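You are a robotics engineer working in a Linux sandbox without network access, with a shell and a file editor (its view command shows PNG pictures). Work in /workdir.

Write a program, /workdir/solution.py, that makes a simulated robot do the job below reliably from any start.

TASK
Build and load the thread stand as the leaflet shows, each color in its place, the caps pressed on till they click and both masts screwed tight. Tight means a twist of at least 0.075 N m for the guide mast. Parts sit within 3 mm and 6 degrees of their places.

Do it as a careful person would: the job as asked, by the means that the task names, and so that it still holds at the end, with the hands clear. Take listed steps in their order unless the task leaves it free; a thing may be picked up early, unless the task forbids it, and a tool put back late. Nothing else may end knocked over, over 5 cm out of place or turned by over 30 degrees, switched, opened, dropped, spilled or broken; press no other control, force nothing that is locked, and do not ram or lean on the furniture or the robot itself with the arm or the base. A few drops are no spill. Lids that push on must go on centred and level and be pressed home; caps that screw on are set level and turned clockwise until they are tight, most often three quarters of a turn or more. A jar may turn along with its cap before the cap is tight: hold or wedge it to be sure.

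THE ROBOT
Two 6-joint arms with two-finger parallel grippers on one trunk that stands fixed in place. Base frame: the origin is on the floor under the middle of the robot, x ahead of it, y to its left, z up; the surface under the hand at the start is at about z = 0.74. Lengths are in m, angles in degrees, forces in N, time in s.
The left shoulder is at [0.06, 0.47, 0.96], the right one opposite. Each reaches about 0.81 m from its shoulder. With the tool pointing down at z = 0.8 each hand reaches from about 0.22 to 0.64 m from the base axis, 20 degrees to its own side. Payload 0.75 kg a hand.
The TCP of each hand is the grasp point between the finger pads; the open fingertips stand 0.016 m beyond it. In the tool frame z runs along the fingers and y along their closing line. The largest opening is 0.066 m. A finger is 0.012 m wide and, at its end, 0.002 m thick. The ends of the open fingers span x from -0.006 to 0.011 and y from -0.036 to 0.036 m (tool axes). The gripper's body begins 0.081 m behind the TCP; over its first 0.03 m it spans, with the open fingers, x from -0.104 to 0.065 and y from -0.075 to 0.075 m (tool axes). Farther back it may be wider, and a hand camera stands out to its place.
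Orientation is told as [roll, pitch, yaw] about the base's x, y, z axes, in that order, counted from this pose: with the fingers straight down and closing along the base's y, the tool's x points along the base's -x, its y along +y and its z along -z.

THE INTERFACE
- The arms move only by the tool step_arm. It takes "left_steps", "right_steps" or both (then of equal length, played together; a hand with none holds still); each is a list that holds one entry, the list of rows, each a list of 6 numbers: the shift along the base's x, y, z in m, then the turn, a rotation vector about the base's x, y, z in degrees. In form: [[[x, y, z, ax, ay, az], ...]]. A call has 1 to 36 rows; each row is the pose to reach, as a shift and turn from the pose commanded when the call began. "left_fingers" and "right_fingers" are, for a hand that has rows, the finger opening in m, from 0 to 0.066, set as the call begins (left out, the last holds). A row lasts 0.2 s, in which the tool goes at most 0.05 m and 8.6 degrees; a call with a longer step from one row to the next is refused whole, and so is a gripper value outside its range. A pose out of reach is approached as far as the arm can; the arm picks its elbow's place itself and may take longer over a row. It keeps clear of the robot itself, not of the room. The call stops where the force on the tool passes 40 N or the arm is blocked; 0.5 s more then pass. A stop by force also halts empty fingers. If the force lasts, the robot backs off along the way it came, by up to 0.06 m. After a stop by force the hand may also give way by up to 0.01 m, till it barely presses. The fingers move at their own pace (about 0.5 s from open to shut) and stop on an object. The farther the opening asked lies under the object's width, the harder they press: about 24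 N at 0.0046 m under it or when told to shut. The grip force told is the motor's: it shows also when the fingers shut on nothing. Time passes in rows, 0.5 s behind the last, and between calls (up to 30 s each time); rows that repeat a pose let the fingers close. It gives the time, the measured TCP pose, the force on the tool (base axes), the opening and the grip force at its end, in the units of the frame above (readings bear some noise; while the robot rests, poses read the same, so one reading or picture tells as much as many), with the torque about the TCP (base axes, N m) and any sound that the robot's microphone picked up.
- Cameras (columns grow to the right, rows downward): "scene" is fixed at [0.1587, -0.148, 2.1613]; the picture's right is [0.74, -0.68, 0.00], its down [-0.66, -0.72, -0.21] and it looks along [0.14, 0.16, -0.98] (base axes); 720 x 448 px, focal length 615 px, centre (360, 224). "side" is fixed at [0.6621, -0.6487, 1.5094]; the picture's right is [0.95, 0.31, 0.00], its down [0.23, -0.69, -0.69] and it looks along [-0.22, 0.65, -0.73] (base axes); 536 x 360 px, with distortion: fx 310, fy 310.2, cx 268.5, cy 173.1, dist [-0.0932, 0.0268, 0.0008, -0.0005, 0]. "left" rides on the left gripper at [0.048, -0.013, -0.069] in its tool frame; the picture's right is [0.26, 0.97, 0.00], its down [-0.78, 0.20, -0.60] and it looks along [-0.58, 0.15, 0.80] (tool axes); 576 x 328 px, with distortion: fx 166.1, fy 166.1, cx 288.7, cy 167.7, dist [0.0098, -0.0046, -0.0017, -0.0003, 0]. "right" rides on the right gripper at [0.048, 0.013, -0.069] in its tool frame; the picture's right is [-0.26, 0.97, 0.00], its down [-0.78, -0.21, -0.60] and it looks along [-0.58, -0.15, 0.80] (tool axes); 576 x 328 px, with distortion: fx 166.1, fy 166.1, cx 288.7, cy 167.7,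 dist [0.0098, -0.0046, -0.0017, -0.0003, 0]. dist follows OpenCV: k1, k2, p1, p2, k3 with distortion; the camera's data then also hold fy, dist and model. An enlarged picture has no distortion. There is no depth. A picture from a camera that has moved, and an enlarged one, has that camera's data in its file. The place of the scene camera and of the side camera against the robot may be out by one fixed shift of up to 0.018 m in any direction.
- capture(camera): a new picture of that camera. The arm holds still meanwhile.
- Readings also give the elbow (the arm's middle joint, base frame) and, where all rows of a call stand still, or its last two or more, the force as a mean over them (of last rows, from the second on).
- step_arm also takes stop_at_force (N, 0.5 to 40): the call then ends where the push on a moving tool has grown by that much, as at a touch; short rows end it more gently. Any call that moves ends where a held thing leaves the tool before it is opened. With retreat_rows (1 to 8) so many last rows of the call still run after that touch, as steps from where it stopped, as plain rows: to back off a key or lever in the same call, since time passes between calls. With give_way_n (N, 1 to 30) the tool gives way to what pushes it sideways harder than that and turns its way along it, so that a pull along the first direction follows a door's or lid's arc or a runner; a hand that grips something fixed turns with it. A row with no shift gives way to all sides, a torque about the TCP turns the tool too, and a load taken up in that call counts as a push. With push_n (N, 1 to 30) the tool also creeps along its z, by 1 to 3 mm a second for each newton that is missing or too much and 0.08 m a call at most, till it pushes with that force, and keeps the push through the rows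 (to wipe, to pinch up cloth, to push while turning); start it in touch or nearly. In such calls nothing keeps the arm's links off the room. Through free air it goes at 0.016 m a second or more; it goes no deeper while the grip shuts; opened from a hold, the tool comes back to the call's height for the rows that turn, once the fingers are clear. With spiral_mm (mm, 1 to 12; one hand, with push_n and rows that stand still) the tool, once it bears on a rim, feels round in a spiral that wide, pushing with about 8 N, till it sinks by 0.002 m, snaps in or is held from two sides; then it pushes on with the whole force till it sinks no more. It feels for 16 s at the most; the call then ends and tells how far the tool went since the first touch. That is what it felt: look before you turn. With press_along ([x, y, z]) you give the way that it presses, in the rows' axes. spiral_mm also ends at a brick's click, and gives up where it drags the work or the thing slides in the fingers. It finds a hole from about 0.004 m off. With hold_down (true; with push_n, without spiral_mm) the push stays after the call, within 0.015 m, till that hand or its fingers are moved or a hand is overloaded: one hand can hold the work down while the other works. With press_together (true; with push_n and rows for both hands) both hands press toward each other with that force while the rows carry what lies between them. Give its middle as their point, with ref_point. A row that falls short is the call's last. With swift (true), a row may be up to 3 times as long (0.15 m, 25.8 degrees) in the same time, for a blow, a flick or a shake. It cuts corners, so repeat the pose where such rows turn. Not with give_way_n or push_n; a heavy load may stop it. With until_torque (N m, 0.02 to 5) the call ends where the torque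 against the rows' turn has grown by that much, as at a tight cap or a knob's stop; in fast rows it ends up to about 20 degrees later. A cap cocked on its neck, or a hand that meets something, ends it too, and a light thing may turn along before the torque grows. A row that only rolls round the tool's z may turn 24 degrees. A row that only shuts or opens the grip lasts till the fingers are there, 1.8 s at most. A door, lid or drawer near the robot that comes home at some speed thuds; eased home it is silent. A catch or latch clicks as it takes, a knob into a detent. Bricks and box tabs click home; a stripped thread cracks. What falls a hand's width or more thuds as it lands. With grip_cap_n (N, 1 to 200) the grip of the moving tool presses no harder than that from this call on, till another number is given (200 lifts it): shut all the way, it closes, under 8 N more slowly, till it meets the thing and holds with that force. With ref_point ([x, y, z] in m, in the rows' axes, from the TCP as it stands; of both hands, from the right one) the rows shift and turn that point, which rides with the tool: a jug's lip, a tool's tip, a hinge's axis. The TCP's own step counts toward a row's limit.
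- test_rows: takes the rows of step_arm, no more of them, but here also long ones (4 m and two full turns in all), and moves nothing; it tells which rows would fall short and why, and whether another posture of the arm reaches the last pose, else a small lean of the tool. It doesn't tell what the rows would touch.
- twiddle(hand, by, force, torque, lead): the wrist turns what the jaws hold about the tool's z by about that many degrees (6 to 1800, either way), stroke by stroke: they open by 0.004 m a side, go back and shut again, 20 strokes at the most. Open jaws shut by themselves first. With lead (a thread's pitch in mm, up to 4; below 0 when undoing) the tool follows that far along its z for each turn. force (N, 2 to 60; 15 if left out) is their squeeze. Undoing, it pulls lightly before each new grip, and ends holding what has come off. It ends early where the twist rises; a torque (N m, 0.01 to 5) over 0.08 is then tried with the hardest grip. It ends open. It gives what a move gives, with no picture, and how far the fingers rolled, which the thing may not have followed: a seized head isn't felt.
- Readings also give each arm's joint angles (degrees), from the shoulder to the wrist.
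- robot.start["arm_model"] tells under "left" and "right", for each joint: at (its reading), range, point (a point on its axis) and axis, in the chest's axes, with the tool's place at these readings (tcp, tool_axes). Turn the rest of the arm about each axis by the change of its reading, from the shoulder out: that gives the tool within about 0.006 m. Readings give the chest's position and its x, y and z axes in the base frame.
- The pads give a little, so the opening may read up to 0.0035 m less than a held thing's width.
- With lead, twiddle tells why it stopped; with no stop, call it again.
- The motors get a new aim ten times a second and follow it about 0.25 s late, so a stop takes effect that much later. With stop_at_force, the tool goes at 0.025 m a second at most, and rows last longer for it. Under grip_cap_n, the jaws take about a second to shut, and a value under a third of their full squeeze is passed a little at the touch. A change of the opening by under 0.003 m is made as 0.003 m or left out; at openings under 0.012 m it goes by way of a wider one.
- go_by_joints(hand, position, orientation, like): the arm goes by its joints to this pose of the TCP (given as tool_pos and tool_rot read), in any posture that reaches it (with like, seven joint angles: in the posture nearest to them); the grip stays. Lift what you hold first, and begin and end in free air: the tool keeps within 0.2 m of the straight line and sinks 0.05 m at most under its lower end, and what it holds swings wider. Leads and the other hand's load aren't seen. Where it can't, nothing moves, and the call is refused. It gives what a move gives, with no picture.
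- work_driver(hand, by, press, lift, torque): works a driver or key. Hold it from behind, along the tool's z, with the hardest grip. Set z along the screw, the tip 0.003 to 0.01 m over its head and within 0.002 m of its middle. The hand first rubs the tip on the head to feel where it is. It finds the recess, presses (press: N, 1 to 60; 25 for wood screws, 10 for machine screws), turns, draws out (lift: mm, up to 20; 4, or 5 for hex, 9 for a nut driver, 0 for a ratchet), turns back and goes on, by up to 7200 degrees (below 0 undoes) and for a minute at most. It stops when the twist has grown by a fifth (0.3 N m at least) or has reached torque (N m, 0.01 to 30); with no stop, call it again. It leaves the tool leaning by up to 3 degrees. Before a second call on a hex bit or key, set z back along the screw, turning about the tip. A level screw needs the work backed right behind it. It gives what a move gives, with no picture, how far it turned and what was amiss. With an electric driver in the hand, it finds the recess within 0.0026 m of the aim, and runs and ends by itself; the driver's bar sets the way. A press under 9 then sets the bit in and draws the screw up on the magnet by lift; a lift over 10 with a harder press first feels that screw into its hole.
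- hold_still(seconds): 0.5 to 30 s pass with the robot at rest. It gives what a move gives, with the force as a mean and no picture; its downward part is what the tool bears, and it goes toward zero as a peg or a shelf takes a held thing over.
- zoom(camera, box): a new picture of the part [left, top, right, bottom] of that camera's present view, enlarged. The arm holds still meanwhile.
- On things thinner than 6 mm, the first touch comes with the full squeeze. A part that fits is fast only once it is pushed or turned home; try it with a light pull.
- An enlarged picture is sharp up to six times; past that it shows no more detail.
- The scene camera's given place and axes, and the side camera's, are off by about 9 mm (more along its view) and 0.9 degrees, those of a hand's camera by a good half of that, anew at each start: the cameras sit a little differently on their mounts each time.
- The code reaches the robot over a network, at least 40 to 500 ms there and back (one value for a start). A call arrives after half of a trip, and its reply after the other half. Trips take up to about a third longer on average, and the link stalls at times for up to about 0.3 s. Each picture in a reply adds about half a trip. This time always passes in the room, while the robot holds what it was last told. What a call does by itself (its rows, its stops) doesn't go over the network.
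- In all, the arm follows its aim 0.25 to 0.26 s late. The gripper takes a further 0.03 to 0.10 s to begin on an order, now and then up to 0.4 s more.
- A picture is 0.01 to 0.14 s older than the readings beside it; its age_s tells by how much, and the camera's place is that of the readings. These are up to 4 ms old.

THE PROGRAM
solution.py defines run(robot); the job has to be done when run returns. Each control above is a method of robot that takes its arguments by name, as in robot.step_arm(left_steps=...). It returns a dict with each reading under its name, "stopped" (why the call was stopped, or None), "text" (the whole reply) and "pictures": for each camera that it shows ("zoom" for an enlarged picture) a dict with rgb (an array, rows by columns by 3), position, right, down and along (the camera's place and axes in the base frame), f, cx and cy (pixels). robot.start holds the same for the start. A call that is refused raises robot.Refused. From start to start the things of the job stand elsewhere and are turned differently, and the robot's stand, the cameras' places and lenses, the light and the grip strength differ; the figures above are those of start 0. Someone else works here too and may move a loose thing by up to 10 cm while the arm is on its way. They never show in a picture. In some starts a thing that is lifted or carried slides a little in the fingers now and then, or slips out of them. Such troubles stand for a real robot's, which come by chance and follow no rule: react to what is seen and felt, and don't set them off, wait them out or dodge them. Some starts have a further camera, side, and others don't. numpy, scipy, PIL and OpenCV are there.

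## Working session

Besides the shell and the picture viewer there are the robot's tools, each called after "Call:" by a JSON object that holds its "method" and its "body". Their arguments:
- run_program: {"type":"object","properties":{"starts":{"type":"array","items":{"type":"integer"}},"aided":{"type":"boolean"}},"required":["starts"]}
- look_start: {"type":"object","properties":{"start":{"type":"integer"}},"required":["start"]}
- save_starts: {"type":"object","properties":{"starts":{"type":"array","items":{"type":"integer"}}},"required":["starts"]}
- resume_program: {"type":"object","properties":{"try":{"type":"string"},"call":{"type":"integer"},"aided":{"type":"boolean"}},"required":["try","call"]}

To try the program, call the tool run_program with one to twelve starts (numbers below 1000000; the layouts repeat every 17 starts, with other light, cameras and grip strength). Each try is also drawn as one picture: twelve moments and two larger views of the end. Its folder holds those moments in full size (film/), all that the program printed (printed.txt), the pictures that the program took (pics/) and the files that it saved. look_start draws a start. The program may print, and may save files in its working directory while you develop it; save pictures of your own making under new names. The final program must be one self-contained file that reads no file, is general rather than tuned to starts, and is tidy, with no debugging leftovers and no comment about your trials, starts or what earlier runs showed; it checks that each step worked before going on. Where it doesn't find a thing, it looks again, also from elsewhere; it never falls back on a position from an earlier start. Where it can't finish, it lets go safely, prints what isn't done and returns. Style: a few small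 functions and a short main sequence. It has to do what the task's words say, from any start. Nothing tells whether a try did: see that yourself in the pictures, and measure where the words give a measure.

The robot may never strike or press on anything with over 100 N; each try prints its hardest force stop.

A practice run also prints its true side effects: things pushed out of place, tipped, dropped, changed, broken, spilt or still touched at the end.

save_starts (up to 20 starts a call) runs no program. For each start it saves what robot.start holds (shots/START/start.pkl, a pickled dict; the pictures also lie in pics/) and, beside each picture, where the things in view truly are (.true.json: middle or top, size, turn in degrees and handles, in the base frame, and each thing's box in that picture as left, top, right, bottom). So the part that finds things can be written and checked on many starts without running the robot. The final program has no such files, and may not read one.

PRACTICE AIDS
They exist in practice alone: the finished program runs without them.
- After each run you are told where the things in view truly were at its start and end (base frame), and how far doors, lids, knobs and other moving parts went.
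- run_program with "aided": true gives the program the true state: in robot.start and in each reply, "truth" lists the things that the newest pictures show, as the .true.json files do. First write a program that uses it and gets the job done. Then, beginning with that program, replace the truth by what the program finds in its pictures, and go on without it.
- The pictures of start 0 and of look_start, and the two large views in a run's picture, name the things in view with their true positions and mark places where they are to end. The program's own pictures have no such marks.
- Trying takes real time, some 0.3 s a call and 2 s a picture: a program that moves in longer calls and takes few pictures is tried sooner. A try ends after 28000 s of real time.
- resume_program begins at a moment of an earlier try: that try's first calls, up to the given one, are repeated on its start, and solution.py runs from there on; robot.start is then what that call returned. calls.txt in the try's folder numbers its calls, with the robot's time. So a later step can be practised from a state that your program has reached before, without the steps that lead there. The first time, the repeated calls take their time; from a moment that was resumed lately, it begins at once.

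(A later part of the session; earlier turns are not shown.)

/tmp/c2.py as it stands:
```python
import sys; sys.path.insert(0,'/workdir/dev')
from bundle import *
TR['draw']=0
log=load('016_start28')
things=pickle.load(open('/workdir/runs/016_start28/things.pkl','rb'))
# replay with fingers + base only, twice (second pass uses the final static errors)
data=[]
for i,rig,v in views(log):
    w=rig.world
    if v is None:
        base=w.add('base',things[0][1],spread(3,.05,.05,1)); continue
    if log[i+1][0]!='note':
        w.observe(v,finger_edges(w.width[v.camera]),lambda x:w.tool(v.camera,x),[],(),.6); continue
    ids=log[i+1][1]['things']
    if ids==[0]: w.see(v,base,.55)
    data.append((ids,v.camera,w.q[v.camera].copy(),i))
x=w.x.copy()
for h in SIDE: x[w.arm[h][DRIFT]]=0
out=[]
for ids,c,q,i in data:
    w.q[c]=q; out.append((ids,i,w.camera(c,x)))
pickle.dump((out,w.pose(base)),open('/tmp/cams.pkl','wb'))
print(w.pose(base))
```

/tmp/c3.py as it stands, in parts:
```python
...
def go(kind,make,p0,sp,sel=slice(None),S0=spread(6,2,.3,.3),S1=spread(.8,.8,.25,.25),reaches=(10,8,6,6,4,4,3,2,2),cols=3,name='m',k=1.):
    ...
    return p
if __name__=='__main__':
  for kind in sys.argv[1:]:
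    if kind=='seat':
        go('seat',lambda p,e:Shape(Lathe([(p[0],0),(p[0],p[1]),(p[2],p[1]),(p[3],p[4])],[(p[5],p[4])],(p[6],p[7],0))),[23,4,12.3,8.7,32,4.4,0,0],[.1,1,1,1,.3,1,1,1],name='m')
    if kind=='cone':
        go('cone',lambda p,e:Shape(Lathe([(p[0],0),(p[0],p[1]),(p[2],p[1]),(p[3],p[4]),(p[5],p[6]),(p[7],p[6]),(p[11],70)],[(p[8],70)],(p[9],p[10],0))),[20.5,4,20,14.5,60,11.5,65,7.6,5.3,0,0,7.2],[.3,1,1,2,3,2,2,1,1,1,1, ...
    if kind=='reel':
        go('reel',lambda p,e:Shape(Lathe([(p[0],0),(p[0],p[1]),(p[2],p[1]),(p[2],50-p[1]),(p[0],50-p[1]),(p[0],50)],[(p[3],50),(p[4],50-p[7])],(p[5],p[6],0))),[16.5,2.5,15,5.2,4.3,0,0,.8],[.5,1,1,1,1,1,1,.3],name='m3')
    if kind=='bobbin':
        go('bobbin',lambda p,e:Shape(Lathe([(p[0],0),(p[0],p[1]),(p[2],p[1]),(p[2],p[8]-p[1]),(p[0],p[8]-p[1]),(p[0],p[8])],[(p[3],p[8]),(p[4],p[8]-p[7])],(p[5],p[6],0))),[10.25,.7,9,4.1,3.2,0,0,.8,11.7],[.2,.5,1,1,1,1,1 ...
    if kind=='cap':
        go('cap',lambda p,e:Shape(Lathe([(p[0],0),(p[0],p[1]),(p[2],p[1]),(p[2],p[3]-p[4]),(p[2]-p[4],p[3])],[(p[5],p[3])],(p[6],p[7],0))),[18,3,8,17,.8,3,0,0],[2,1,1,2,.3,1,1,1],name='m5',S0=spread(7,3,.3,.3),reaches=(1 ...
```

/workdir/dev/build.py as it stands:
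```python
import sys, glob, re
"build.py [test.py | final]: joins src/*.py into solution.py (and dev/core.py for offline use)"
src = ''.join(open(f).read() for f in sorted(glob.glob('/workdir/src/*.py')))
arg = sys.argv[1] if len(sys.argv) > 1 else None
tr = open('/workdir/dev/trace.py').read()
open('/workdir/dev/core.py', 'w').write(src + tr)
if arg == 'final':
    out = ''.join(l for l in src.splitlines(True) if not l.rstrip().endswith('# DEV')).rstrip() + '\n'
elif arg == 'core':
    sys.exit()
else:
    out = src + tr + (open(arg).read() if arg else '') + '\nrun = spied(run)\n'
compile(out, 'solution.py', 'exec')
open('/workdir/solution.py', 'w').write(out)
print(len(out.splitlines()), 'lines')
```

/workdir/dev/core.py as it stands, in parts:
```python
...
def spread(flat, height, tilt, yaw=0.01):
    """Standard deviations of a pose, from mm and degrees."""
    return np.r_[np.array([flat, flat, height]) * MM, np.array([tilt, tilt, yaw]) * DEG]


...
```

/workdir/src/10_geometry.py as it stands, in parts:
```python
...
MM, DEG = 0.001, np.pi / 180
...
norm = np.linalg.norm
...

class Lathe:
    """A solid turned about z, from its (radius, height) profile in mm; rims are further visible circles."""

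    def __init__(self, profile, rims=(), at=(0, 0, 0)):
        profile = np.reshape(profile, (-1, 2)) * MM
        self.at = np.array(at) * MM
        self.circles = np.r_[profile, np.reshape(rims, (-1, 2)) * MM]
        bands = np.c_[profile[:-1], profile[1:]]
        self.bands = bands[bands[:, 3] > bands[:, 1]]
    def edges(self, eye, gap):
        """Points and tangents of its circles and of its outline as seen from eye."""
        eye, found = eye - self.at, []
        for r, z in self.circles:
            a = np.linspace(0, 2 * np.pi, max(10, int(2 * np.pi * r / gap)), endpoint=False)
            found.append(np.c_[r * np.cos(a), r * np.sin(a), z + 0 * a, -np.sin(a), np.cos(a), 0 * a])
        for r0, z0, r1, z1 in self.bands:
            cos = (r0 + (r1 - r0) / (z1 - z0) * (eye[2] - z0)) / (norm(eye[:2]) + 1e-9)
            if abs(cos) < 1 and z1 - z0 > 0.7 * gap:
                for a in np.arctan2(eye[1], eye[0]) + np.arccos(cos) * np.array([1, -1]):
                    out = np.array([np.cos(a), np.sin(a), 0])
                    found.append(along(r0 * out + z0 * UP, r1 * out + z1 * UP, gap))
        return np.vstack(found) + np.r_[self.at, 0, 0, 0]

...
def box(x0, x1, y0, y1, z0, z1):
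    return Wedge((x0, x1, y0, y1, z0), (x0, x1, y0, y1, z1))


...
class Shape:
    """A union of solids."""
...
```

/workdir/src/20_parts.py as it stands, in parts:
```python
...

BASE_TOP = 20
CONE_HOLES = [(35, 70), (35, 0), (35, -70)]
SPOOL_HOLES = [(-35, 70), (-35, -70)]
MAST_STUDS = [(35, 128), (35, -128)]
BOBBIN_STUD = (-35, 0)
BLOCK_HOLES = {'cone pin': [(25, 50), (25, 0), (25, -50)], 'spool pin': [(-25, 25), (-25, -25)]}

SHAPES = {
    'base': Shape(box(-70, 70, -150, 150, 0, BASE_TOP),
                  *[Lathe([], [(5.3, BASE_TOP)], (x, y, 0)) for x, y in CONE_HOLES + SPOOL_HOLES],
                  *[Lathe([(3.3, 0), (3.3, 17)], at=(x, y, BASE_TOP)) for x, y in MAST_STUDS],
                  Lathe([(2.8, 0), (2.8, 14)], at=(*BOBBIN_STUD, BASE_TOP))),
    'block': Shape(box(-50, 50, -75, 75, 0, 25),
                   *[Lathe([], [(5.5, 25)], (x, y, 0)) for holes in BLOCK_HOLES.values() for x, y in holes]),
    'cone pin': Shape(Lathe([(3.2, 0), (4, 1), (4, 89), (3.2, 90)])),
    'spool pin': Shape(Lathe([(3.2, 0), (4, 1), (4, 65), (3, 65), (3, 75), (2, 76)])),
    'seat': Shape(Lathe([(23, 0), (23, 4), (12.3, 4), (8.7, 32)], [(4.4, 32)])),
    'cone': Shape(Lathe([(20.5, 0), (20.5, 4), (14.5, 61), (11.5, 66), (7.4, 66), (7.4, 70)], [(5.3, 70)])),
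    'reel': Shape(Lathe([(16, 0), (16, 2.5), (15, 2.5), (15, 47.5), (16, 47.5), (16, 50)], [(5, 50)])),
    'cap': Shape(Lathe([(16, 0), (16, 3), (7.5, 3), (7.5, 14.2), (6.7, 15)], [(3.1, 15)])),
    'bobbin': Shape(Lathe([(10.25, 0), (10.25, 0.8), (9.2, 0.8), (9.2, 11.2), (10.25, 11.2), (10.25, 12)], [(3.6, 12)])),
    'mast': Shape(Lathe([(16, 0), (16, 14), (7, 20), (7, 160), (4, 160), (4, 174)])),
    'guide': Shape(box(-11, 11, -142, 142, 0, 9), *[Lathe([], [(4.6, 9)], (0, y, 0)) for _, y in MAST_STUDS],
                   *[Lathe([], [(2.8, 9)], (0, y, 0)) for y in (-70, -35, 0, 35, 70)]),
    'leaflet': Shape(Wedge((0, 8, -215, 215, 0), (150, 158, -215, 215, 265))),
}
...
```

View /workdir/pics/m.png

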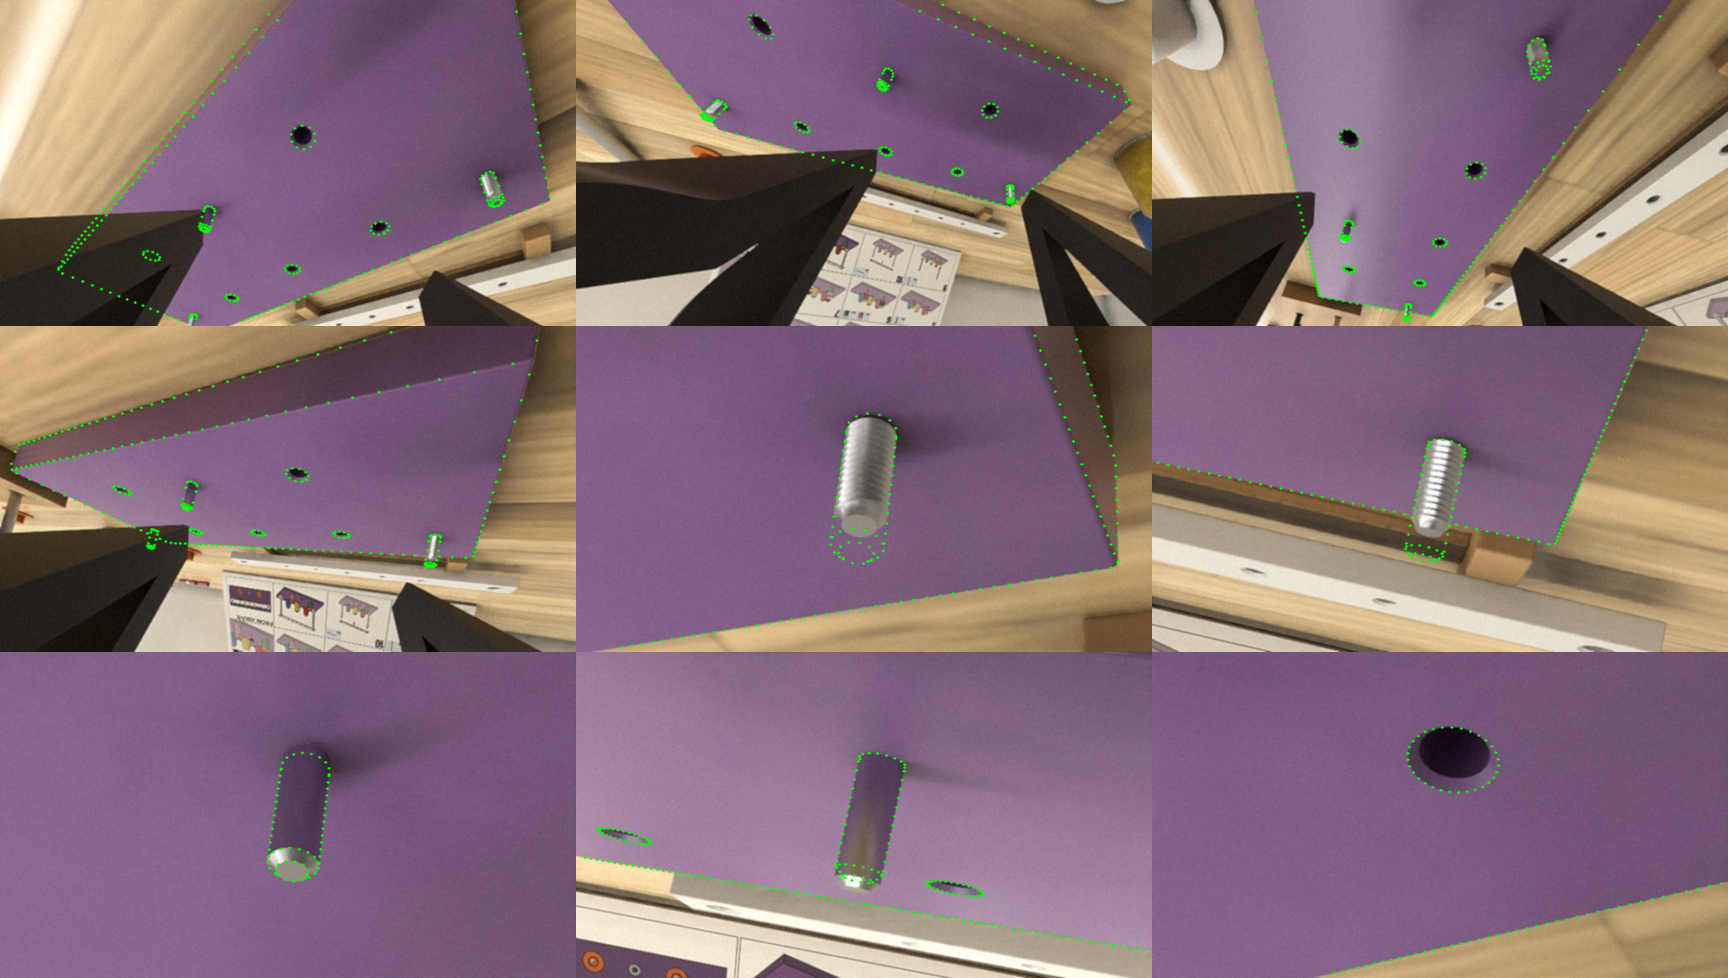

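```bash
cd /workdir; python3 - <<'E'
p='src/10_geometry.py'; s=open(p).read()
a=s.index('class Lathe:'); b=s.index("        for r0, z0, r1, z1 in self.bands:\n            cos")
s=s[:a]+'''def circle(r, z, gap):
    a = np.linspace(0, 2 * np.pi, max(10, int(2 * np.pi * r / gap)), endpoint=False)
    return np.c_[r * np.cos(a), r * np.sin(a), z + 0 * a, -np.sin(a), np.cos(a), 0 * a]


class Lathe:
    """A solid turned about z, from its (radius, height) profile in mm, with bores (radius, height, chamfer)."""

    def __init__(self, profile, bores=(), at=(0, 0, 0)):
        self.profile, self.bores = np.reshape(profile, (-1, 2)) * MM, np.reshape(bores, (-1, 3)) * MM
        self.at = np.array(at) * MM
        bands = np.c_[self.profile[:-1], self.profile[1:]]
        self.bands = bands[bands[:, 3] > bands[:, 1]]

    def edges(self, eye, gap):
        """Points and tangents of its circles and of its outline as seen from eye."""
        eye = eye - self.at
        found = [circle(r, z, gap) for r, z in self.profile]
        for r, z, chamfer in self.bores:
            mouth, throat = circle(r + abs(chamfer), z, gap), circle(r, z - chamfer, gap)
            throat[:, :3] += (eye - throat[:, :3]) * chamfer / (eye[2] - z + chamfer + 1e-9)
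            found += [mouth, throat[norm(throat[:, :2], axis=1) < r + 0.7 * abs(chamfer)]]
'''+s[b:]
open(p,'w').write(s)
p='src/20_parts.py'; s=open(p).read()
a=s.index('SHAPES = {'); b=s.index("    'leaflet'")
s=s[:a]+'''SHAPES = {
    'base': Shape(box(-70, 70, -150, 150, 0, BASE_TOP),
                  *[Lathe([], [(4.3, BASE_TOP, 1)], (x, y, 0)) for x, y in CONE_HOLES + SPOOL_HOLES],
                  *[Lathe([(3, 0), (3, 13), (2, 14)], at=(x, y, BASE_TOP)) for x, y in MAST_STUDS],
                  Lathe([(2.8, 0), (2.8, 17), (1.8, 18)], at=(*BOBBIN_STUD, BASE_TOP))),
    'block': Shape(box(-50, 50, -75, 75, 0, 25),
                   *[Lathe([], [(4.5, 25, 1)], (x, y, 0)) for holes in BLOCK_HOLES.values() for x, y in holes]),
    'cone pin': Shape(Lathe([(3.2, 0), (4, 1), (4, 89), (3.2, 90)])),
    'spool pin': Shape(Lathe([(3.2, 0), (4, 1), (4, 65), (3, 65), (3, 75), (2, 76)])),
    'seat': Shape(Lathe([(23, 0), (23, 4), (12.4, 4), (8.8, 32)], [(4.3, 32, 0)])),
    'cone': Shape(Lathe([(21, 0), (21, 4), (15.5, 60), (12, 65), (8, 65), (7.5, 70)], [(5.5, 70, 0)])),
    'reel': Shape(Lathe([(17, 0), (17, 3), (15.7, 3), (15.7, 47), (17, 47), (17, 50)], [(4.5, 50, 1)])),
    'cap': Shape(Lathe([(18, 0), (18, 3), (8.5, 3), (8.5, 15), (7.7, 16)], [(3.2, 16, 0)])),
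    'bobbin': Shape(Lathe([(10.4, 0), (10.4, 0.6), (9.3, 0.6), (9.3, 11), (10.4, 11), (10.4, 11.6)], [(3.2, 11.6, 1)])),
    'mast': Shape(Lathe([(16, 0), (16, 14), (7, 20), (7, 160), (4, 160), (4, 174)], [(3.2, 0, -1)])),
    'guide': Shape(box(-11, 11, -142, 142, 0, 9), *[Lathe([], [(4.6, 9, 0)], (0, y, 0)) for _, y in MAST_STUDS],
                   *[Lathe([], [(2.8, 9, 0)], (0, y, 0)) for y in (-70, -35, 0, 35, 70)]),
'''+s[b:]
open(p,'w').write(s)
E
python3 dev/build.py core; cd /tmp; python3 c2.py | tail -26 | cut -c1-100
cat > /tmp/c4.py <<'E'
from c3 import *
def base(p,e):
    T=p[0]
    return Shape(box(-70,70,-150,150,0,T),*[Lathe([],[(p[1],T,p[13])],(sx*p[2],y*p[3]/70,0)) for sx,y in ((1,70),(1,0),(1,-70))],
      *[Lathe([],[(p[1],T,p[13])],(-p[4],y*p[5],0)) for y in (1,-1)],
      *[Lathe([(p[6],T),(p[6],p[7]-p[14]),(p[6]-p[14],p[7])],at=(p[8],y*p[9],0)) for y in (1,-1)],
      Lathe([(p[10],T),(p[10],p[11]-p[15]),(p[10]-p[15],p[11])],at=(-p[12],0,0)))
go('base',base,[20,4.3,35,70,35,70,3,34,35,128,2.8,37,35,1,1,1],[2,1,1,1,1,1,1,2,1,1,1,2,1,.5,.5,.5],S0=spread(1.5,1.5,.3,.3),S1=spread(1.5,1.5,.4,.4),name='m',reaches=(8,6,6,4,4,3,3,3,2,2,2))
E
cd /tmp; python3 c4.py | tail -22
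```

```text
   see 1 left finger f388 n90 share 0.99 sur 2.2 d[5.1 1.4 -7.2] r[-0.2 -0.2 0.5]
   see 2 right finger f396 n86 share 1.00 sur 1.4 d[1.8 -1.5 -4.7] r[-0.3 0.2 0.1]
   see 3 left base f304 n220 share 0.83 sur 1.8 d[3.8 2.3 5.2] r[-3.0 2.0 5.6]
   see 4 left base f204 n254 share 0.72 sur 1.0 d[1.1 -0.1 -0.2] r[0.0 -0.3 -0.2]
   see 5 left base f277 n267 share 0.77 sur 1.4 d[-0.5 -0.9 2.1] r[-0.3 0.2 -0.2]
   see 6 left base f288 n282 share 0.77 sur 1.2 d[-1.4 1.4 -0.8] r[0.3 0.1 0.1]
   see 7 left base f988 n155 share 0.82 sur 2.3 d[0.0 -0.6 0.5] r[-0.1 0.3 -0.1]
   see 8 left base f989 n140 share 0.82 sur 3.0 d[2.1 0.3 -1.0] r[-0.1 -0.1 0.2]
   see 9 left base f998 n85 share 0.75 sur 1.5 d[-0.9 0.8 -1.1] r[0.2 0.0 -0.1]
   see 10 left base f988 n254 share 0.79 sur 1.1 d[0.3 -0.6 0.8] r[-0.1 -0.1 -0.1]
   see 11 left base f988 n105 share 0.69 sur 0.9 d[0.2 -0.7 0.4] r[-0.1 -0.0 -0.0]
   see 12 left base f969 n140 share 0.80 sur 1.7 d[0.4 -0.4 0.4] r[0.0 0.1 -0.1]
   see 13 right base f304 n218 share 0.86 sur 1.5 d[1.5 7.4 10.2] r[2.9 -1.1 -1.8]
   see 14 right base f208 n266 share 0.78 sur 0.5 d[-0.4 -0.6 -0.7] r[-0.1 0.2 -0.0]
   see 15 right base f276 n270 share 0.79 sur 1.1 d[-0.5 0.9 1.6] r[0.4 0.0 0.2]
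   see 16 right base f282 n286 share 0.74 sur 1.0 d[-0.7 0.0 -0.2] r[-0.1 0.0 -0.1]
   see 17 right base f989 n156 share 0.80 sur 1.7 d[-0.3 -0.1 0.2] r[0.2 0.1 0.2]
   see 18 right base f992 n139 share 0.83 sur 1.1 d[0.7 0.3 0.2] r[0.1 -0.0 0.0]
   see 19 right base f988 n76 share 0.64 sur 1.3 d[-0.9 -0.5 -1.2] r[-0.1 0.1 0.0]
   see 20 right base f997 n237 share 0.81 sur 1.9 d[-0.3 -0.2 0.7] r[-0.0 0.2 -0.0]
   see 21 right base f998 n124 share 0.81 sur 2.2 d[0.8 0.1 -0.7] r[0.0 0.1 -0.0]
   see 22 right base f988 n145 share 0.79 sur 1.4 d[0.6 0.0 0.4] r[-0.0 0.1 -0.0]
[[ 1.   -0.02  0.01  0.48]
 [ 0.02  1.    0.   -0.01]
 [-0.01 -0.    1.    0.74]
 [ 0.    0.    0.    1.  ]]
sd [0.07 0.02 0.07 0.1  0.08 0.09 0.01 0.09 0.09 0.04 0.01 0.08 0.09 0.01 0.03 0.03]
base [ 19.12   4.2   35.57  69.76  34.75  70.02   2.97  32.89  35.69 128.06   2.8   36.21  34.99   1.2    1.02   1.04]
[-0.0 -0.1 1.1] [-0.0 -0.2 0.1] 0.64
[0.4 -0.3 1.0] [-0.0 -0.1 -0.1] 0.74
[-0.0 0.4 1.2] [-0.0 -0.2 0.1] 0.75
[-1.3 0.5 0.6] [0.2 -0.0 -0.0] 0.67
[-1.3 0.2 2.5] [-0.0 0.1 0.0] 0.86
[0.8 0.2 0.2] [0.0 0.4 0.2] 0.88
[-0.3 0.4 0.8] [-0.1 -0.3 -0.0] 0.80
[-1.4 -0.0 1.7] [-0.1 -0.0 -0.1] 0.85
[-0.7 0.2 1.7] [0.0 -0.1 0.1] 0.88
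[-0.3 0.1 1.1] [0.1 -0.0 0.0] 0.91
[0.1 -0.0 1.1] [-0.0 -0.1 -0.0] 0.69
[-0.1 0.4 0.9] [0.0 -0.1 0.0] 0.79
[-0.1 0.2 1.4] [0.0 -0.3 -0.1] 0.78
[-0.6 -0.1 0.8] [-0.1 -0.1 -0.1] 0.78
[-2.0 -0.4 3.1] [0.2 0.3 0.1] 0.88
[0.3 0.6 1.4] [0.0 0.3 -0.1] 0.87
[-0.4 -0.1 0.6] [0.0 -0.1 0.0] 0.65
[-1.6 -0.3 1.7] [-0.0 0.1 0.1] 0.85
[-0.7 -0.5 1.2] [-0.1 0.1 -0.1] 0.87
[-1.0 -0.1 1.6] [-0.0 0.1 -0.1] 0.94
```

```bash
cd /workdir; python3 - <<'E'
p='src/20_parts.py'; s=open(p).read()
s=s.replace("BASE_TOP = 20","BASE_TOP = 21").replace("box(-70, 70, -150, 150, 0, BASE_TOP)","box(-69.8, 69.8, -149.8, 149.8, 1.8, BASE_TOP - 0.2)").replace("[(4.3, BASE_TOP, 1)]","[(4.2, BASE_TOP, 1.2)]").replace("[(2.8, 0), (2.8, 17), (1.8, 18)]","[(2.8, 0), (2.8, 16), (1.8, 17)]")
open(p,'w').write(s)
E
python3 dev/build.py core; cd /tmp; python3 c2.py | tail -26 | cut -c1-100 | awk '{print $2,$3,$5,$8,$10}' | tr '\n' ';'
python3 - <<'E'
s=open('/tmp/c3.py').read()
s=s[:s.index("if __name__")]+'''if __name__=='__main__':
  for kind in sys.argv[1:]:
    if kind=='seat':
        go('seat',lambda p,e:Shape(Lathe([(p[0],0),(p[0],p[1]),(p[2],p[1]),(p[3],p[4])],[(p[5],p[4],0)],(p[6],p[7],0))),[23,4,12.4,8.8,32,4.3,0,0],[.1,1,1,1,.3,1,1,1],name='m')
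    if kind=='cone':
        go('cone',lambda p,e:Shape(Lathe([(p[0],0),(p[0],p[1]),(p[2],p[1]),(p[3],p[4]),(p[5],p[6]),(p[7],p[6]),(p[11],70)],[(p[8],70,0)],(p[9],p[10],0))),[21,4,21,15.9,60,12.4,65,8.1,5.5,0,0,7.7],[.3,1,1,2,3,2,2,1,1,1,1,1],name='m2',S0=spread(4,.5,.1,.1),S1=spread(.5,.5,.1,.1),reaches=(12,10,10,8,8,6,6,4,4,3,2,2))
    if kind=='reel':
        go('reel',lambda p,e:Shape(Lathe([(p[0],0),(p[0],p[1]),(p[2],p[1]),(p[2],50-p[1]),(p[0],50-p[1]),(p[0],50)],[(p[3],50,p[4])],(p[5],p[6],0))),[17,3,15.7,4.4,.8,0,0],[.5,1,1,1,1,1,1],name='m3')
    if kind=='bobbin':
        go('bobbin',lambda p,e:Shape(Lathe([(p[0],0),(p[0],p[1]),(p[2],p[1]),(p[2],p[7]-p[1]),(p[0],p[7]-p[1]),(p[0],p[7])],[(p[3],p[7],p[4])],(p[5],p[6],0))),[10.3,.6,9.2,3.1,1,0,0,11.7],[.2,.5,1,1,1,1,1,.3],name='m4',S1=spread(2,2,.25,.25))
    if kind=='cap':
        go('cap',lambda p,e:Shape(Lathe([(p[0],0),(p[0],p[1]),(p[2],p[1]),(p[2],p[3]-p[4]),(p[2]-p[4],p[3])],[(p[5],p[3],0)],(p[6],p[7],0))),[18,3,8.5,16,.8,3.2,0,0],[2,1,1,2,.3,1,1,1],name='m5',S0=spread(7,3,.3,.3),reaches=(8,6,4,4,3,3,2,2))
'''
open('/tmp/c3.py','w').write(s)
E
python3 /tmp/c3.py seat cone reel bobbin cap
```

```text
1 left f388 0.99 2.2;2 right f396 1.00 1.4;3 left f304 0.84 1.8;4 left f204 0.75 1.0;5 left f277 0.81 1.3;6 left f288 0.72 1.1;7 left f988 0.86 1.4;8 left f989 0.83 1.7;9 left f998 0.79 1.0;10 left f988 0.83 1.2;11 left f988 0.88 0.9;12 left f969 0.92 0.5;13 right f304 0.86 1.5;14 right f208 0.81 0.6;15 right f276 0.80 1.0;16 right f282 0.85 0.8;17 right f989 0.82 1.3;18 right f992 0.85 1.0;19 right f988 0.66 0.9;20 right f997 0.84 0.5;21 right f998 0.86 2.1;22 right f988 0.94 0.4;1. -0.02 0.48]  ;0.02 1. -0.01]  ;-0. 1.   ;0. 0. 1.  ;first 0.67 [-1.8 0.1 0.4] [0.1 0.1 -0.0]
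first 0.75 [-2.0 0.8 0.2] [0.1 0.0 -0.0]
first 0.75 [-1.7 0.2 0.5] [0.0 0.1 0.0]
first 0.74 [-1.7 0.1 0.1] [0.0 0.3 0.0]
first 0.78 [-2.2 0.7 0.1] [-0.0 0.2 0.0]
sd [0.05 0.03 0.03 0.03 0.07 0.02 0.21 0.33]
seat [23.05  4.02 12.5   8.86 32.05  4.26  0.18  0.07]
[-0.1 -0.2 0.2] [0.2 0.1 -0.0] 0.68
[-0.3 0.4 -0.1] [0.1 -0.0 0.0] 0.73
[0.2 -0.2 0.2] [0.1 0.1 -0.0] 0.78
[0.2 -0.2 -0.0] [0.0 0.3 -0.0] 0.75
[-0.5 0.2 -0.0] [-0.0 0.2 0.0] 0.78
first 0.68 [-2.3 0.5 2.6] [-0.3 -0.2 0.0]
first 0.7 [-1.1 2.7 3.3] [-0.3 0.1 0.0]
first 0.42 [0.3 0.1 -0.4] [-0.4 -0.1 -0.0]
first 0.47 [-0.0 0.8 -0.2] [0.1 -0.1 0.0]
first 0.5 [-2.1 3.4 0.4] [-0.2 0.1 -0.0]
sd [0.03 0.08 0.03 0.02 0.06 0.02 0.03 0.02 0.02 0.04 0.03 0.02]
cone [20.62  6.29 21.54 16.55 59.47 12.94 65.02  8.65  5.84 -0.01 -0.26  8.05]
[0.4 -0.4 -0.4] [-0.1 -0.2 0.0] 0.82
[0.4 -0.4 -0.5] [-0.5 0.0 0.0] 0.80
[0.6 -0.4 0.1] [-0.1 -0.0 0.0] 0.73
[-0.2 -0.7 0.3] [-0.1 0.2 -0.0] 0.64
[-0.4 1.5 -0.1] [-0.0 0.2 -0.0] 0.72
first 0.8 [3.9 -0.1 -1.5] [-0.1 0.2 0.0]
first 0.83 [3.3 0.7 -1.3] [-0.1 0.1 -0.0]
first 0.91 [3.9 0.1 -1.2] [-0.0 0.0 0.0]
first 0.86 [4.3 0.2 -1.3] [0.0 0.1 -0.0]
first 0.92 [3.3 0.6 -1.6] [-0.2 0.1 0.0]
sd [0.02 0.02 0.02 0.02 0.03 0.09 0.06]
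reel [16.96  3.05 15.72  4.27  1.01  0.14  0.23]
[-0.1 -0.5 -1.3] [-0.0 0.1 -0.0] 0.83
[-0.7 0.4 -1.1] [-0.2 0.1 -0.0] 0.85
[-0.2 -0.3 -1.1] [-0.0 0.0 -0.0] 0.93
[0.2 -0.3 -1.2] [0.0 0.1 -0.0] 0.88
[-0.8 0.2 -1.6] [-0.2 0.1 -0.0] 0.92
first 0.73 [-0.2 1.1 2.7] [0.1 -0.1 0.0]
first 0.71 [-0.2 2.0 2.9] [-0.4 -0.2 0.0]
first 0.74 [1.0 0.1 4.2] [0.1 -0.2 0.0]
first 0.75 [1.1 0.2 2.8] [0.4 -0.0 0.0]
first 0.72 [-0.2 0.0 2.7] [0.2 -0.1 -0.0]
sd [0.   0.01 0.02 0.01 0.02 0.01 0.01 0.01]
bobbin [10.45  0.22  9.3   3.12  1.04  0.07  0.05 11.14]
[0.3 1.1 2.1] [-0.2 0.3 0.0] 0.92
[0.2 1.6 2.8] [-0.8 -1.2 0.0] 0.77
[1.8 0.5 3.5] [-0.1 0.0 0.0] 0.91
[1.3 0.9 2.5] [-0.0 0.0 -0.0] 0.95
[0.4 0.7 2.4] [-0.2 0.1 -0.0] 0.91
first 0.78 [10.0 5.2 -0.5] [-0.1 0.1 0.0]
first 0.78 [10.2 5.2 -0.7] [-0.1 0.2 0.0]
first 0.28 [6.7 4.9 4.3] [0.6 -0.3 0.0]
first 0.85 [11.0 5.2 -0.1] [-0.0 0.0 -0.0]
first 0.95 [11.1 4.5 -0.4] [-0.1 0.2 0.0]
sd [0.04 0.02 0.02 0.04 0.01 0.02 0.16 0.1 ]
cap [17.95  2.98  8.49 15.96  1.02  3.23 -0.2  -0.01]
[-0.2 0.1 -0.1] [-0.0 0.2 -0.0] 0.86
[0.1 0.2 -0.3] [0.0 0.3 -0.0] 0.88
[0.4 -0.2 0.7] [0.0 0.2 0.0] 0.90
[0.5 -0.3 0.3] [-0.1 0.1 0.0] 0.88
[0.2 -0.1 0.3] [-0.0 0.2 0.0] 0.94
```

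View /workdir/pics/m2.png

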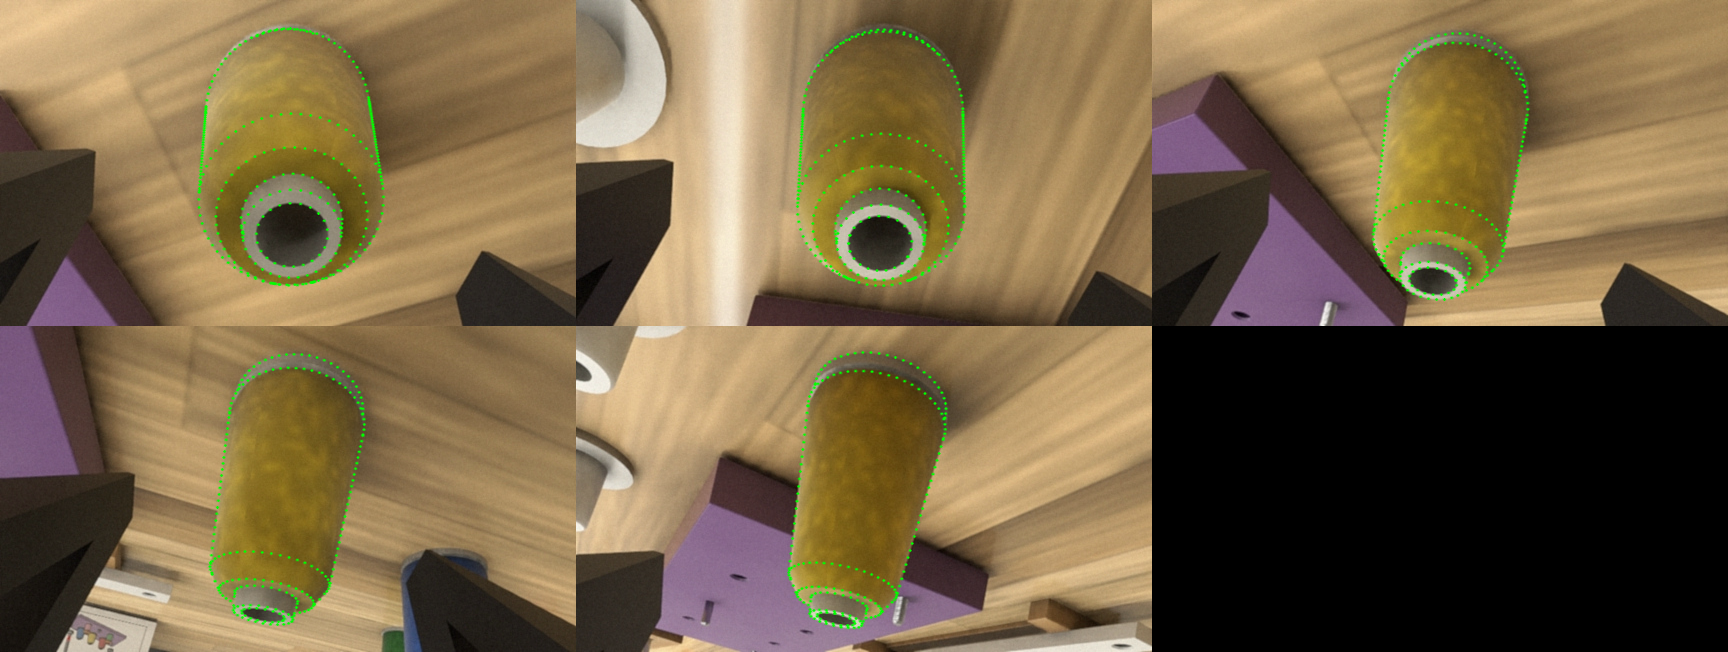

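```bash
cd /tmp; cat > c5.py <<'E'
from c3 import *
k=sys.argv[1:]
if 'cone' in k: go('cone',lambda p,e:Shape(Lathe([(p[0],0),(p[0],p[1]),(p[2],p[1]),(p[3],p[4]),(p[5],p[6]),(p[7],p[6]),(p[11],70)],[(p[8],70,0)],(p[9],p[10],0))),[21.5,3,21.5,16.55,59.5,12.9,65,8.65,5.84,0,0,8.05],[.3,1,1,2,3,2,2,1,1,1,1,1],name='m2',S0=spread(4,.5,.1,.1),S1=spread(.8,.8,.2,.2),reaches=(5,4,4,3,2,2))
if 'bobbin' in k: go('bobbin',lambda p,e:Shape(Lathe([(p[0],0),(p[0],p[1]),(p[2],p[1]),(p[2],p[7]-p[1]),(p[0],p[7]-p[1]),(p[0],p[7])],[(p[3],p[7],p[4])],(p[5],p[6],0))),[10.4,1,9.3,3.1,1,0,0,11.8],[.02,.5,1,1,1,1,1,.3],name='m4',S0=spread(4,4,.2,.2),S1=spread(2,2,.15,.15),reaches=(4,4,3,3,2,2))
if 'mast' in k: go('mast',lambda p,e:Shape(Lathe([(p[0]-p[1],0),(p[0],p[1]),(p[0],p[2]),(p[3],p[4]),(p[3],p[5]),(p[6],p[5]),(p[6],p[7]-p[8]),(p[6]-p[8],p[7])],[(p[9],0,-p[10])],(p[11],p[12],p[13]))),[17,.8,14,7,19,160,4,174,1,3.3,1,0,0,0],[2,.5,2,1,3,3,1,3,.5,1,.5,1,1,1],name='m',S0=spread(2,2,.5,.1),S1=spread(.7,.7,.2,.2),sel=slice(2,None),reaches=(16,14,12,10,8,6,6,4,4,3,3,2,2))
if 'pins' in k:
  go('spool pin',lambda p,e:Shape(Lathe([(p[0],19),(p[0],p[1]),(p[2],p[1]+p[5]),(p[2],76-p[3]),(p[2]-p[4],76)],[],(p[6],p[7],0))),[4,65,3,1,1,0.3,0,0],[.3,2,.5,.5,.5,.5,1,1],name='m3',S0=spread(1,1,.5,.1),S1=spread(.7,.7,.5,.2),sel=slice(-2,None),k=1.5,cols=2)
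  go('cone pin',lambda p,e:Shape(Lathe([(p[0],19),(p[0],90-p[1]),(p[0]-p[2],90)],[],(p[3],p[4],0))),[4,1,1,0,0],[.3,.5,.5,1,1],name='m5',S0=spread(1,1,.5,.1),S1=spread(.7,.7,.5,.2),sel=slice(-2,None),k=1.5,cols=2)
if 'block' in k: go('block',lambda p,e:Shape(box(-p[0],p[0],-p[1],p[1],0,p[2]),*[Lathe([(4,p[2]),(4,h)],[(p[3],p[2],p[4])],(x,y,0)) for kk,h in (('cone pin',96),('spool pin',71)) for x,y in BLOCK_HOLES[kk]]),[50,75,23,4.4,1],[1,1,3,1,.5],name='m6',S0=spread(2,2,.3,1),S1=spread(.7,.7,.2,.2))
if 'guide' in k: go('guide',lambda p,e:Shape(box(-p[0],p[0],-p[1],p[1],0,p[2]),*[Lathe([],[(p[3],p[2],p[4])],(0,y*p[5],0)) for y in (1,-1)],*[Lathe([],[(p[6],p[2],0)],(0,y,0)) for y in (-p[7],-p[8],0,p[8],p[7])]),[11,142,9,4.4,.5,128,2.8,70,35],[1,1,1,1,.5,1,1,1,1],name='m7',S0=spread(2,3,.3,1),S1=spread(1,1,.2,.2),k=1.)
E
python3 c5.py cone bobbin mast pins block guide | grep -v first; cd /workdir/pics; python3 -c "
import cv2,numpy as np
a=[cv2.imread(n+'.png') for n in ('m4','m3','m5')]
cv2.imwrite('m8.png',np.vstack([a[0][:326],a[1],a[2]]))
cv2.imwrite('m9.png',np.vstack([cv2.imread(n+'.png') for n in ('m6','m7')]))"
```

```text
sd [0.02 0.07 0.02 0.03 0.06 0.03 0.03 0.03 0.02 0.03 0.05 0.02]
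cone [21.36  3.61 21.81 16.57 59.66 13.   64.98  8.67  5.87  0.08 -0.27  8.08]
[-0.3 -0.3 -0.6] [-0.0 0.2 -0.0] 0.83
[-0.0 0.3 -0.5] [0.0 0.1 0.0] 0.79
[-0.0 -0.2 0.0] [-0.0 0.2 -0.0] 0.82
[2.5 0.5 -0.5] [0.4 -0.3 0.0] 0.60
[-0.4 0.5 -0.4] [-0.1 0.2 -0.0] 0.81
sd [0.01 0.02 0.02 0.01 0.02 0.02 0.03 0.03]
bobbin [10.41  0.9   9.26  3.12  1.02 -0.01  0.1  11.7 ]
[0.0 0.9 2.0] [0.0 0.0 0.0] 0.78
[-0.0 1.6 2.2] [-0.1 0.1 0.0] 0.77
[1.3 -0.0 3.6] [-0.0 -0.0 0.0] 0.81
[1.1 -0.2 2.6] [0.1 -0.0 -0.0] 0.83
[-0.1 -0.2 2.4] [-0.0 0.0 -0.0] 0.78
sd [0.01 0.01 0.02 0.01 0.06 0.07 0.01 0.05 0.01 1.   0.5  0.01 0.01 0.02]
mast [ 15.99   0.07  13.52   7.04  16.87 162.66   4.03 176.35   0.11   3.3    1.     0.42   0.02   0.19]
[-0.3 1.1 -2.3] [0.2 -0.2 0.0] 0.68
[-1.4 0.2 -3.4] [0.6 -0.0 0.0] 0.65
[0.4 1.5 2.4] [0.0 0.2 0.0] 0.67
[2.3 0.3 2.0] [-0.2 -0.4 -0.0] 0.50
[1.9 0.1 4.7] [-0.2 -0.5 -0.0] 0.57
[-1.2 0.6 0.3] [-0.1 0.3 0.0] 0.65
[-0.0 -0.2 -2.6] [-0.1 0.2 -0.0] 0.94
[-0.4 -0.6 -1.0] [-0.2 0.3 -0.0] 0.94
[-0.0 0.1 -1.5] [0.0 0.1 0.0] 0.93
sd [0.02 0.09 0.02 0.03 0.02 0.12 0.03 0.03]
spool pin [ 3.85 66.19  2.89  0.14 -0.03  0.12 -2.72  0.28]
[-0.4 -1.1 1.0] [-0.4 0.6 0.0] 0.88
[-0.7 1.0 0.0] [-0.2 0.2 -0.0] 0.76
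sd [0.02 0.11 0.06 0.04 0.45]
cone pin [ 3.91  0.15 -0.03 -1.4  -0.01]
[-1.3 -0.3 0.3] [-0.5 0.8 0.0] 0.88
[0.2 0.4 -0.4] [-0.5 -0.2 -0.0] 0.80
sd [0.04 0.06 0.04 0.02 0.02]
block [49.91 75.08 23.79  5.61 -0.1 ]
[-0.5 -0.0 0.5] [-0.1 -0.0 0.1] 0.77
[-0.1 0.4 0.1] [-0.3 -0.3 0.0] 0.72
[0.3 0.1 1.2] [-0.1 -0.2 -0.1] 0.77
[0.4 0.6 1.1] [0.2 0.1 -0.1] 0.76
[-0.1 -0.2 1.3] [-0.1 0.1 -0.1] 0.81
sd [0.04 0.3  0.04 0.05 0.06 0.29 0.07 0.25 0.23]
guide [ 11.03 142.04   8.47   4.37   0.51 128.21   2.88  69.95  34.78]
[-1.4 -0.1 -0.8] [0.0 -0.1 -0.0] 0.87
[-2.2 0.1 -0.3] [0.0 -0.0 0.0] 0.95
[-0.7 1.3 -1.1] [0.0 -0.0 -0.1] 0.88
```

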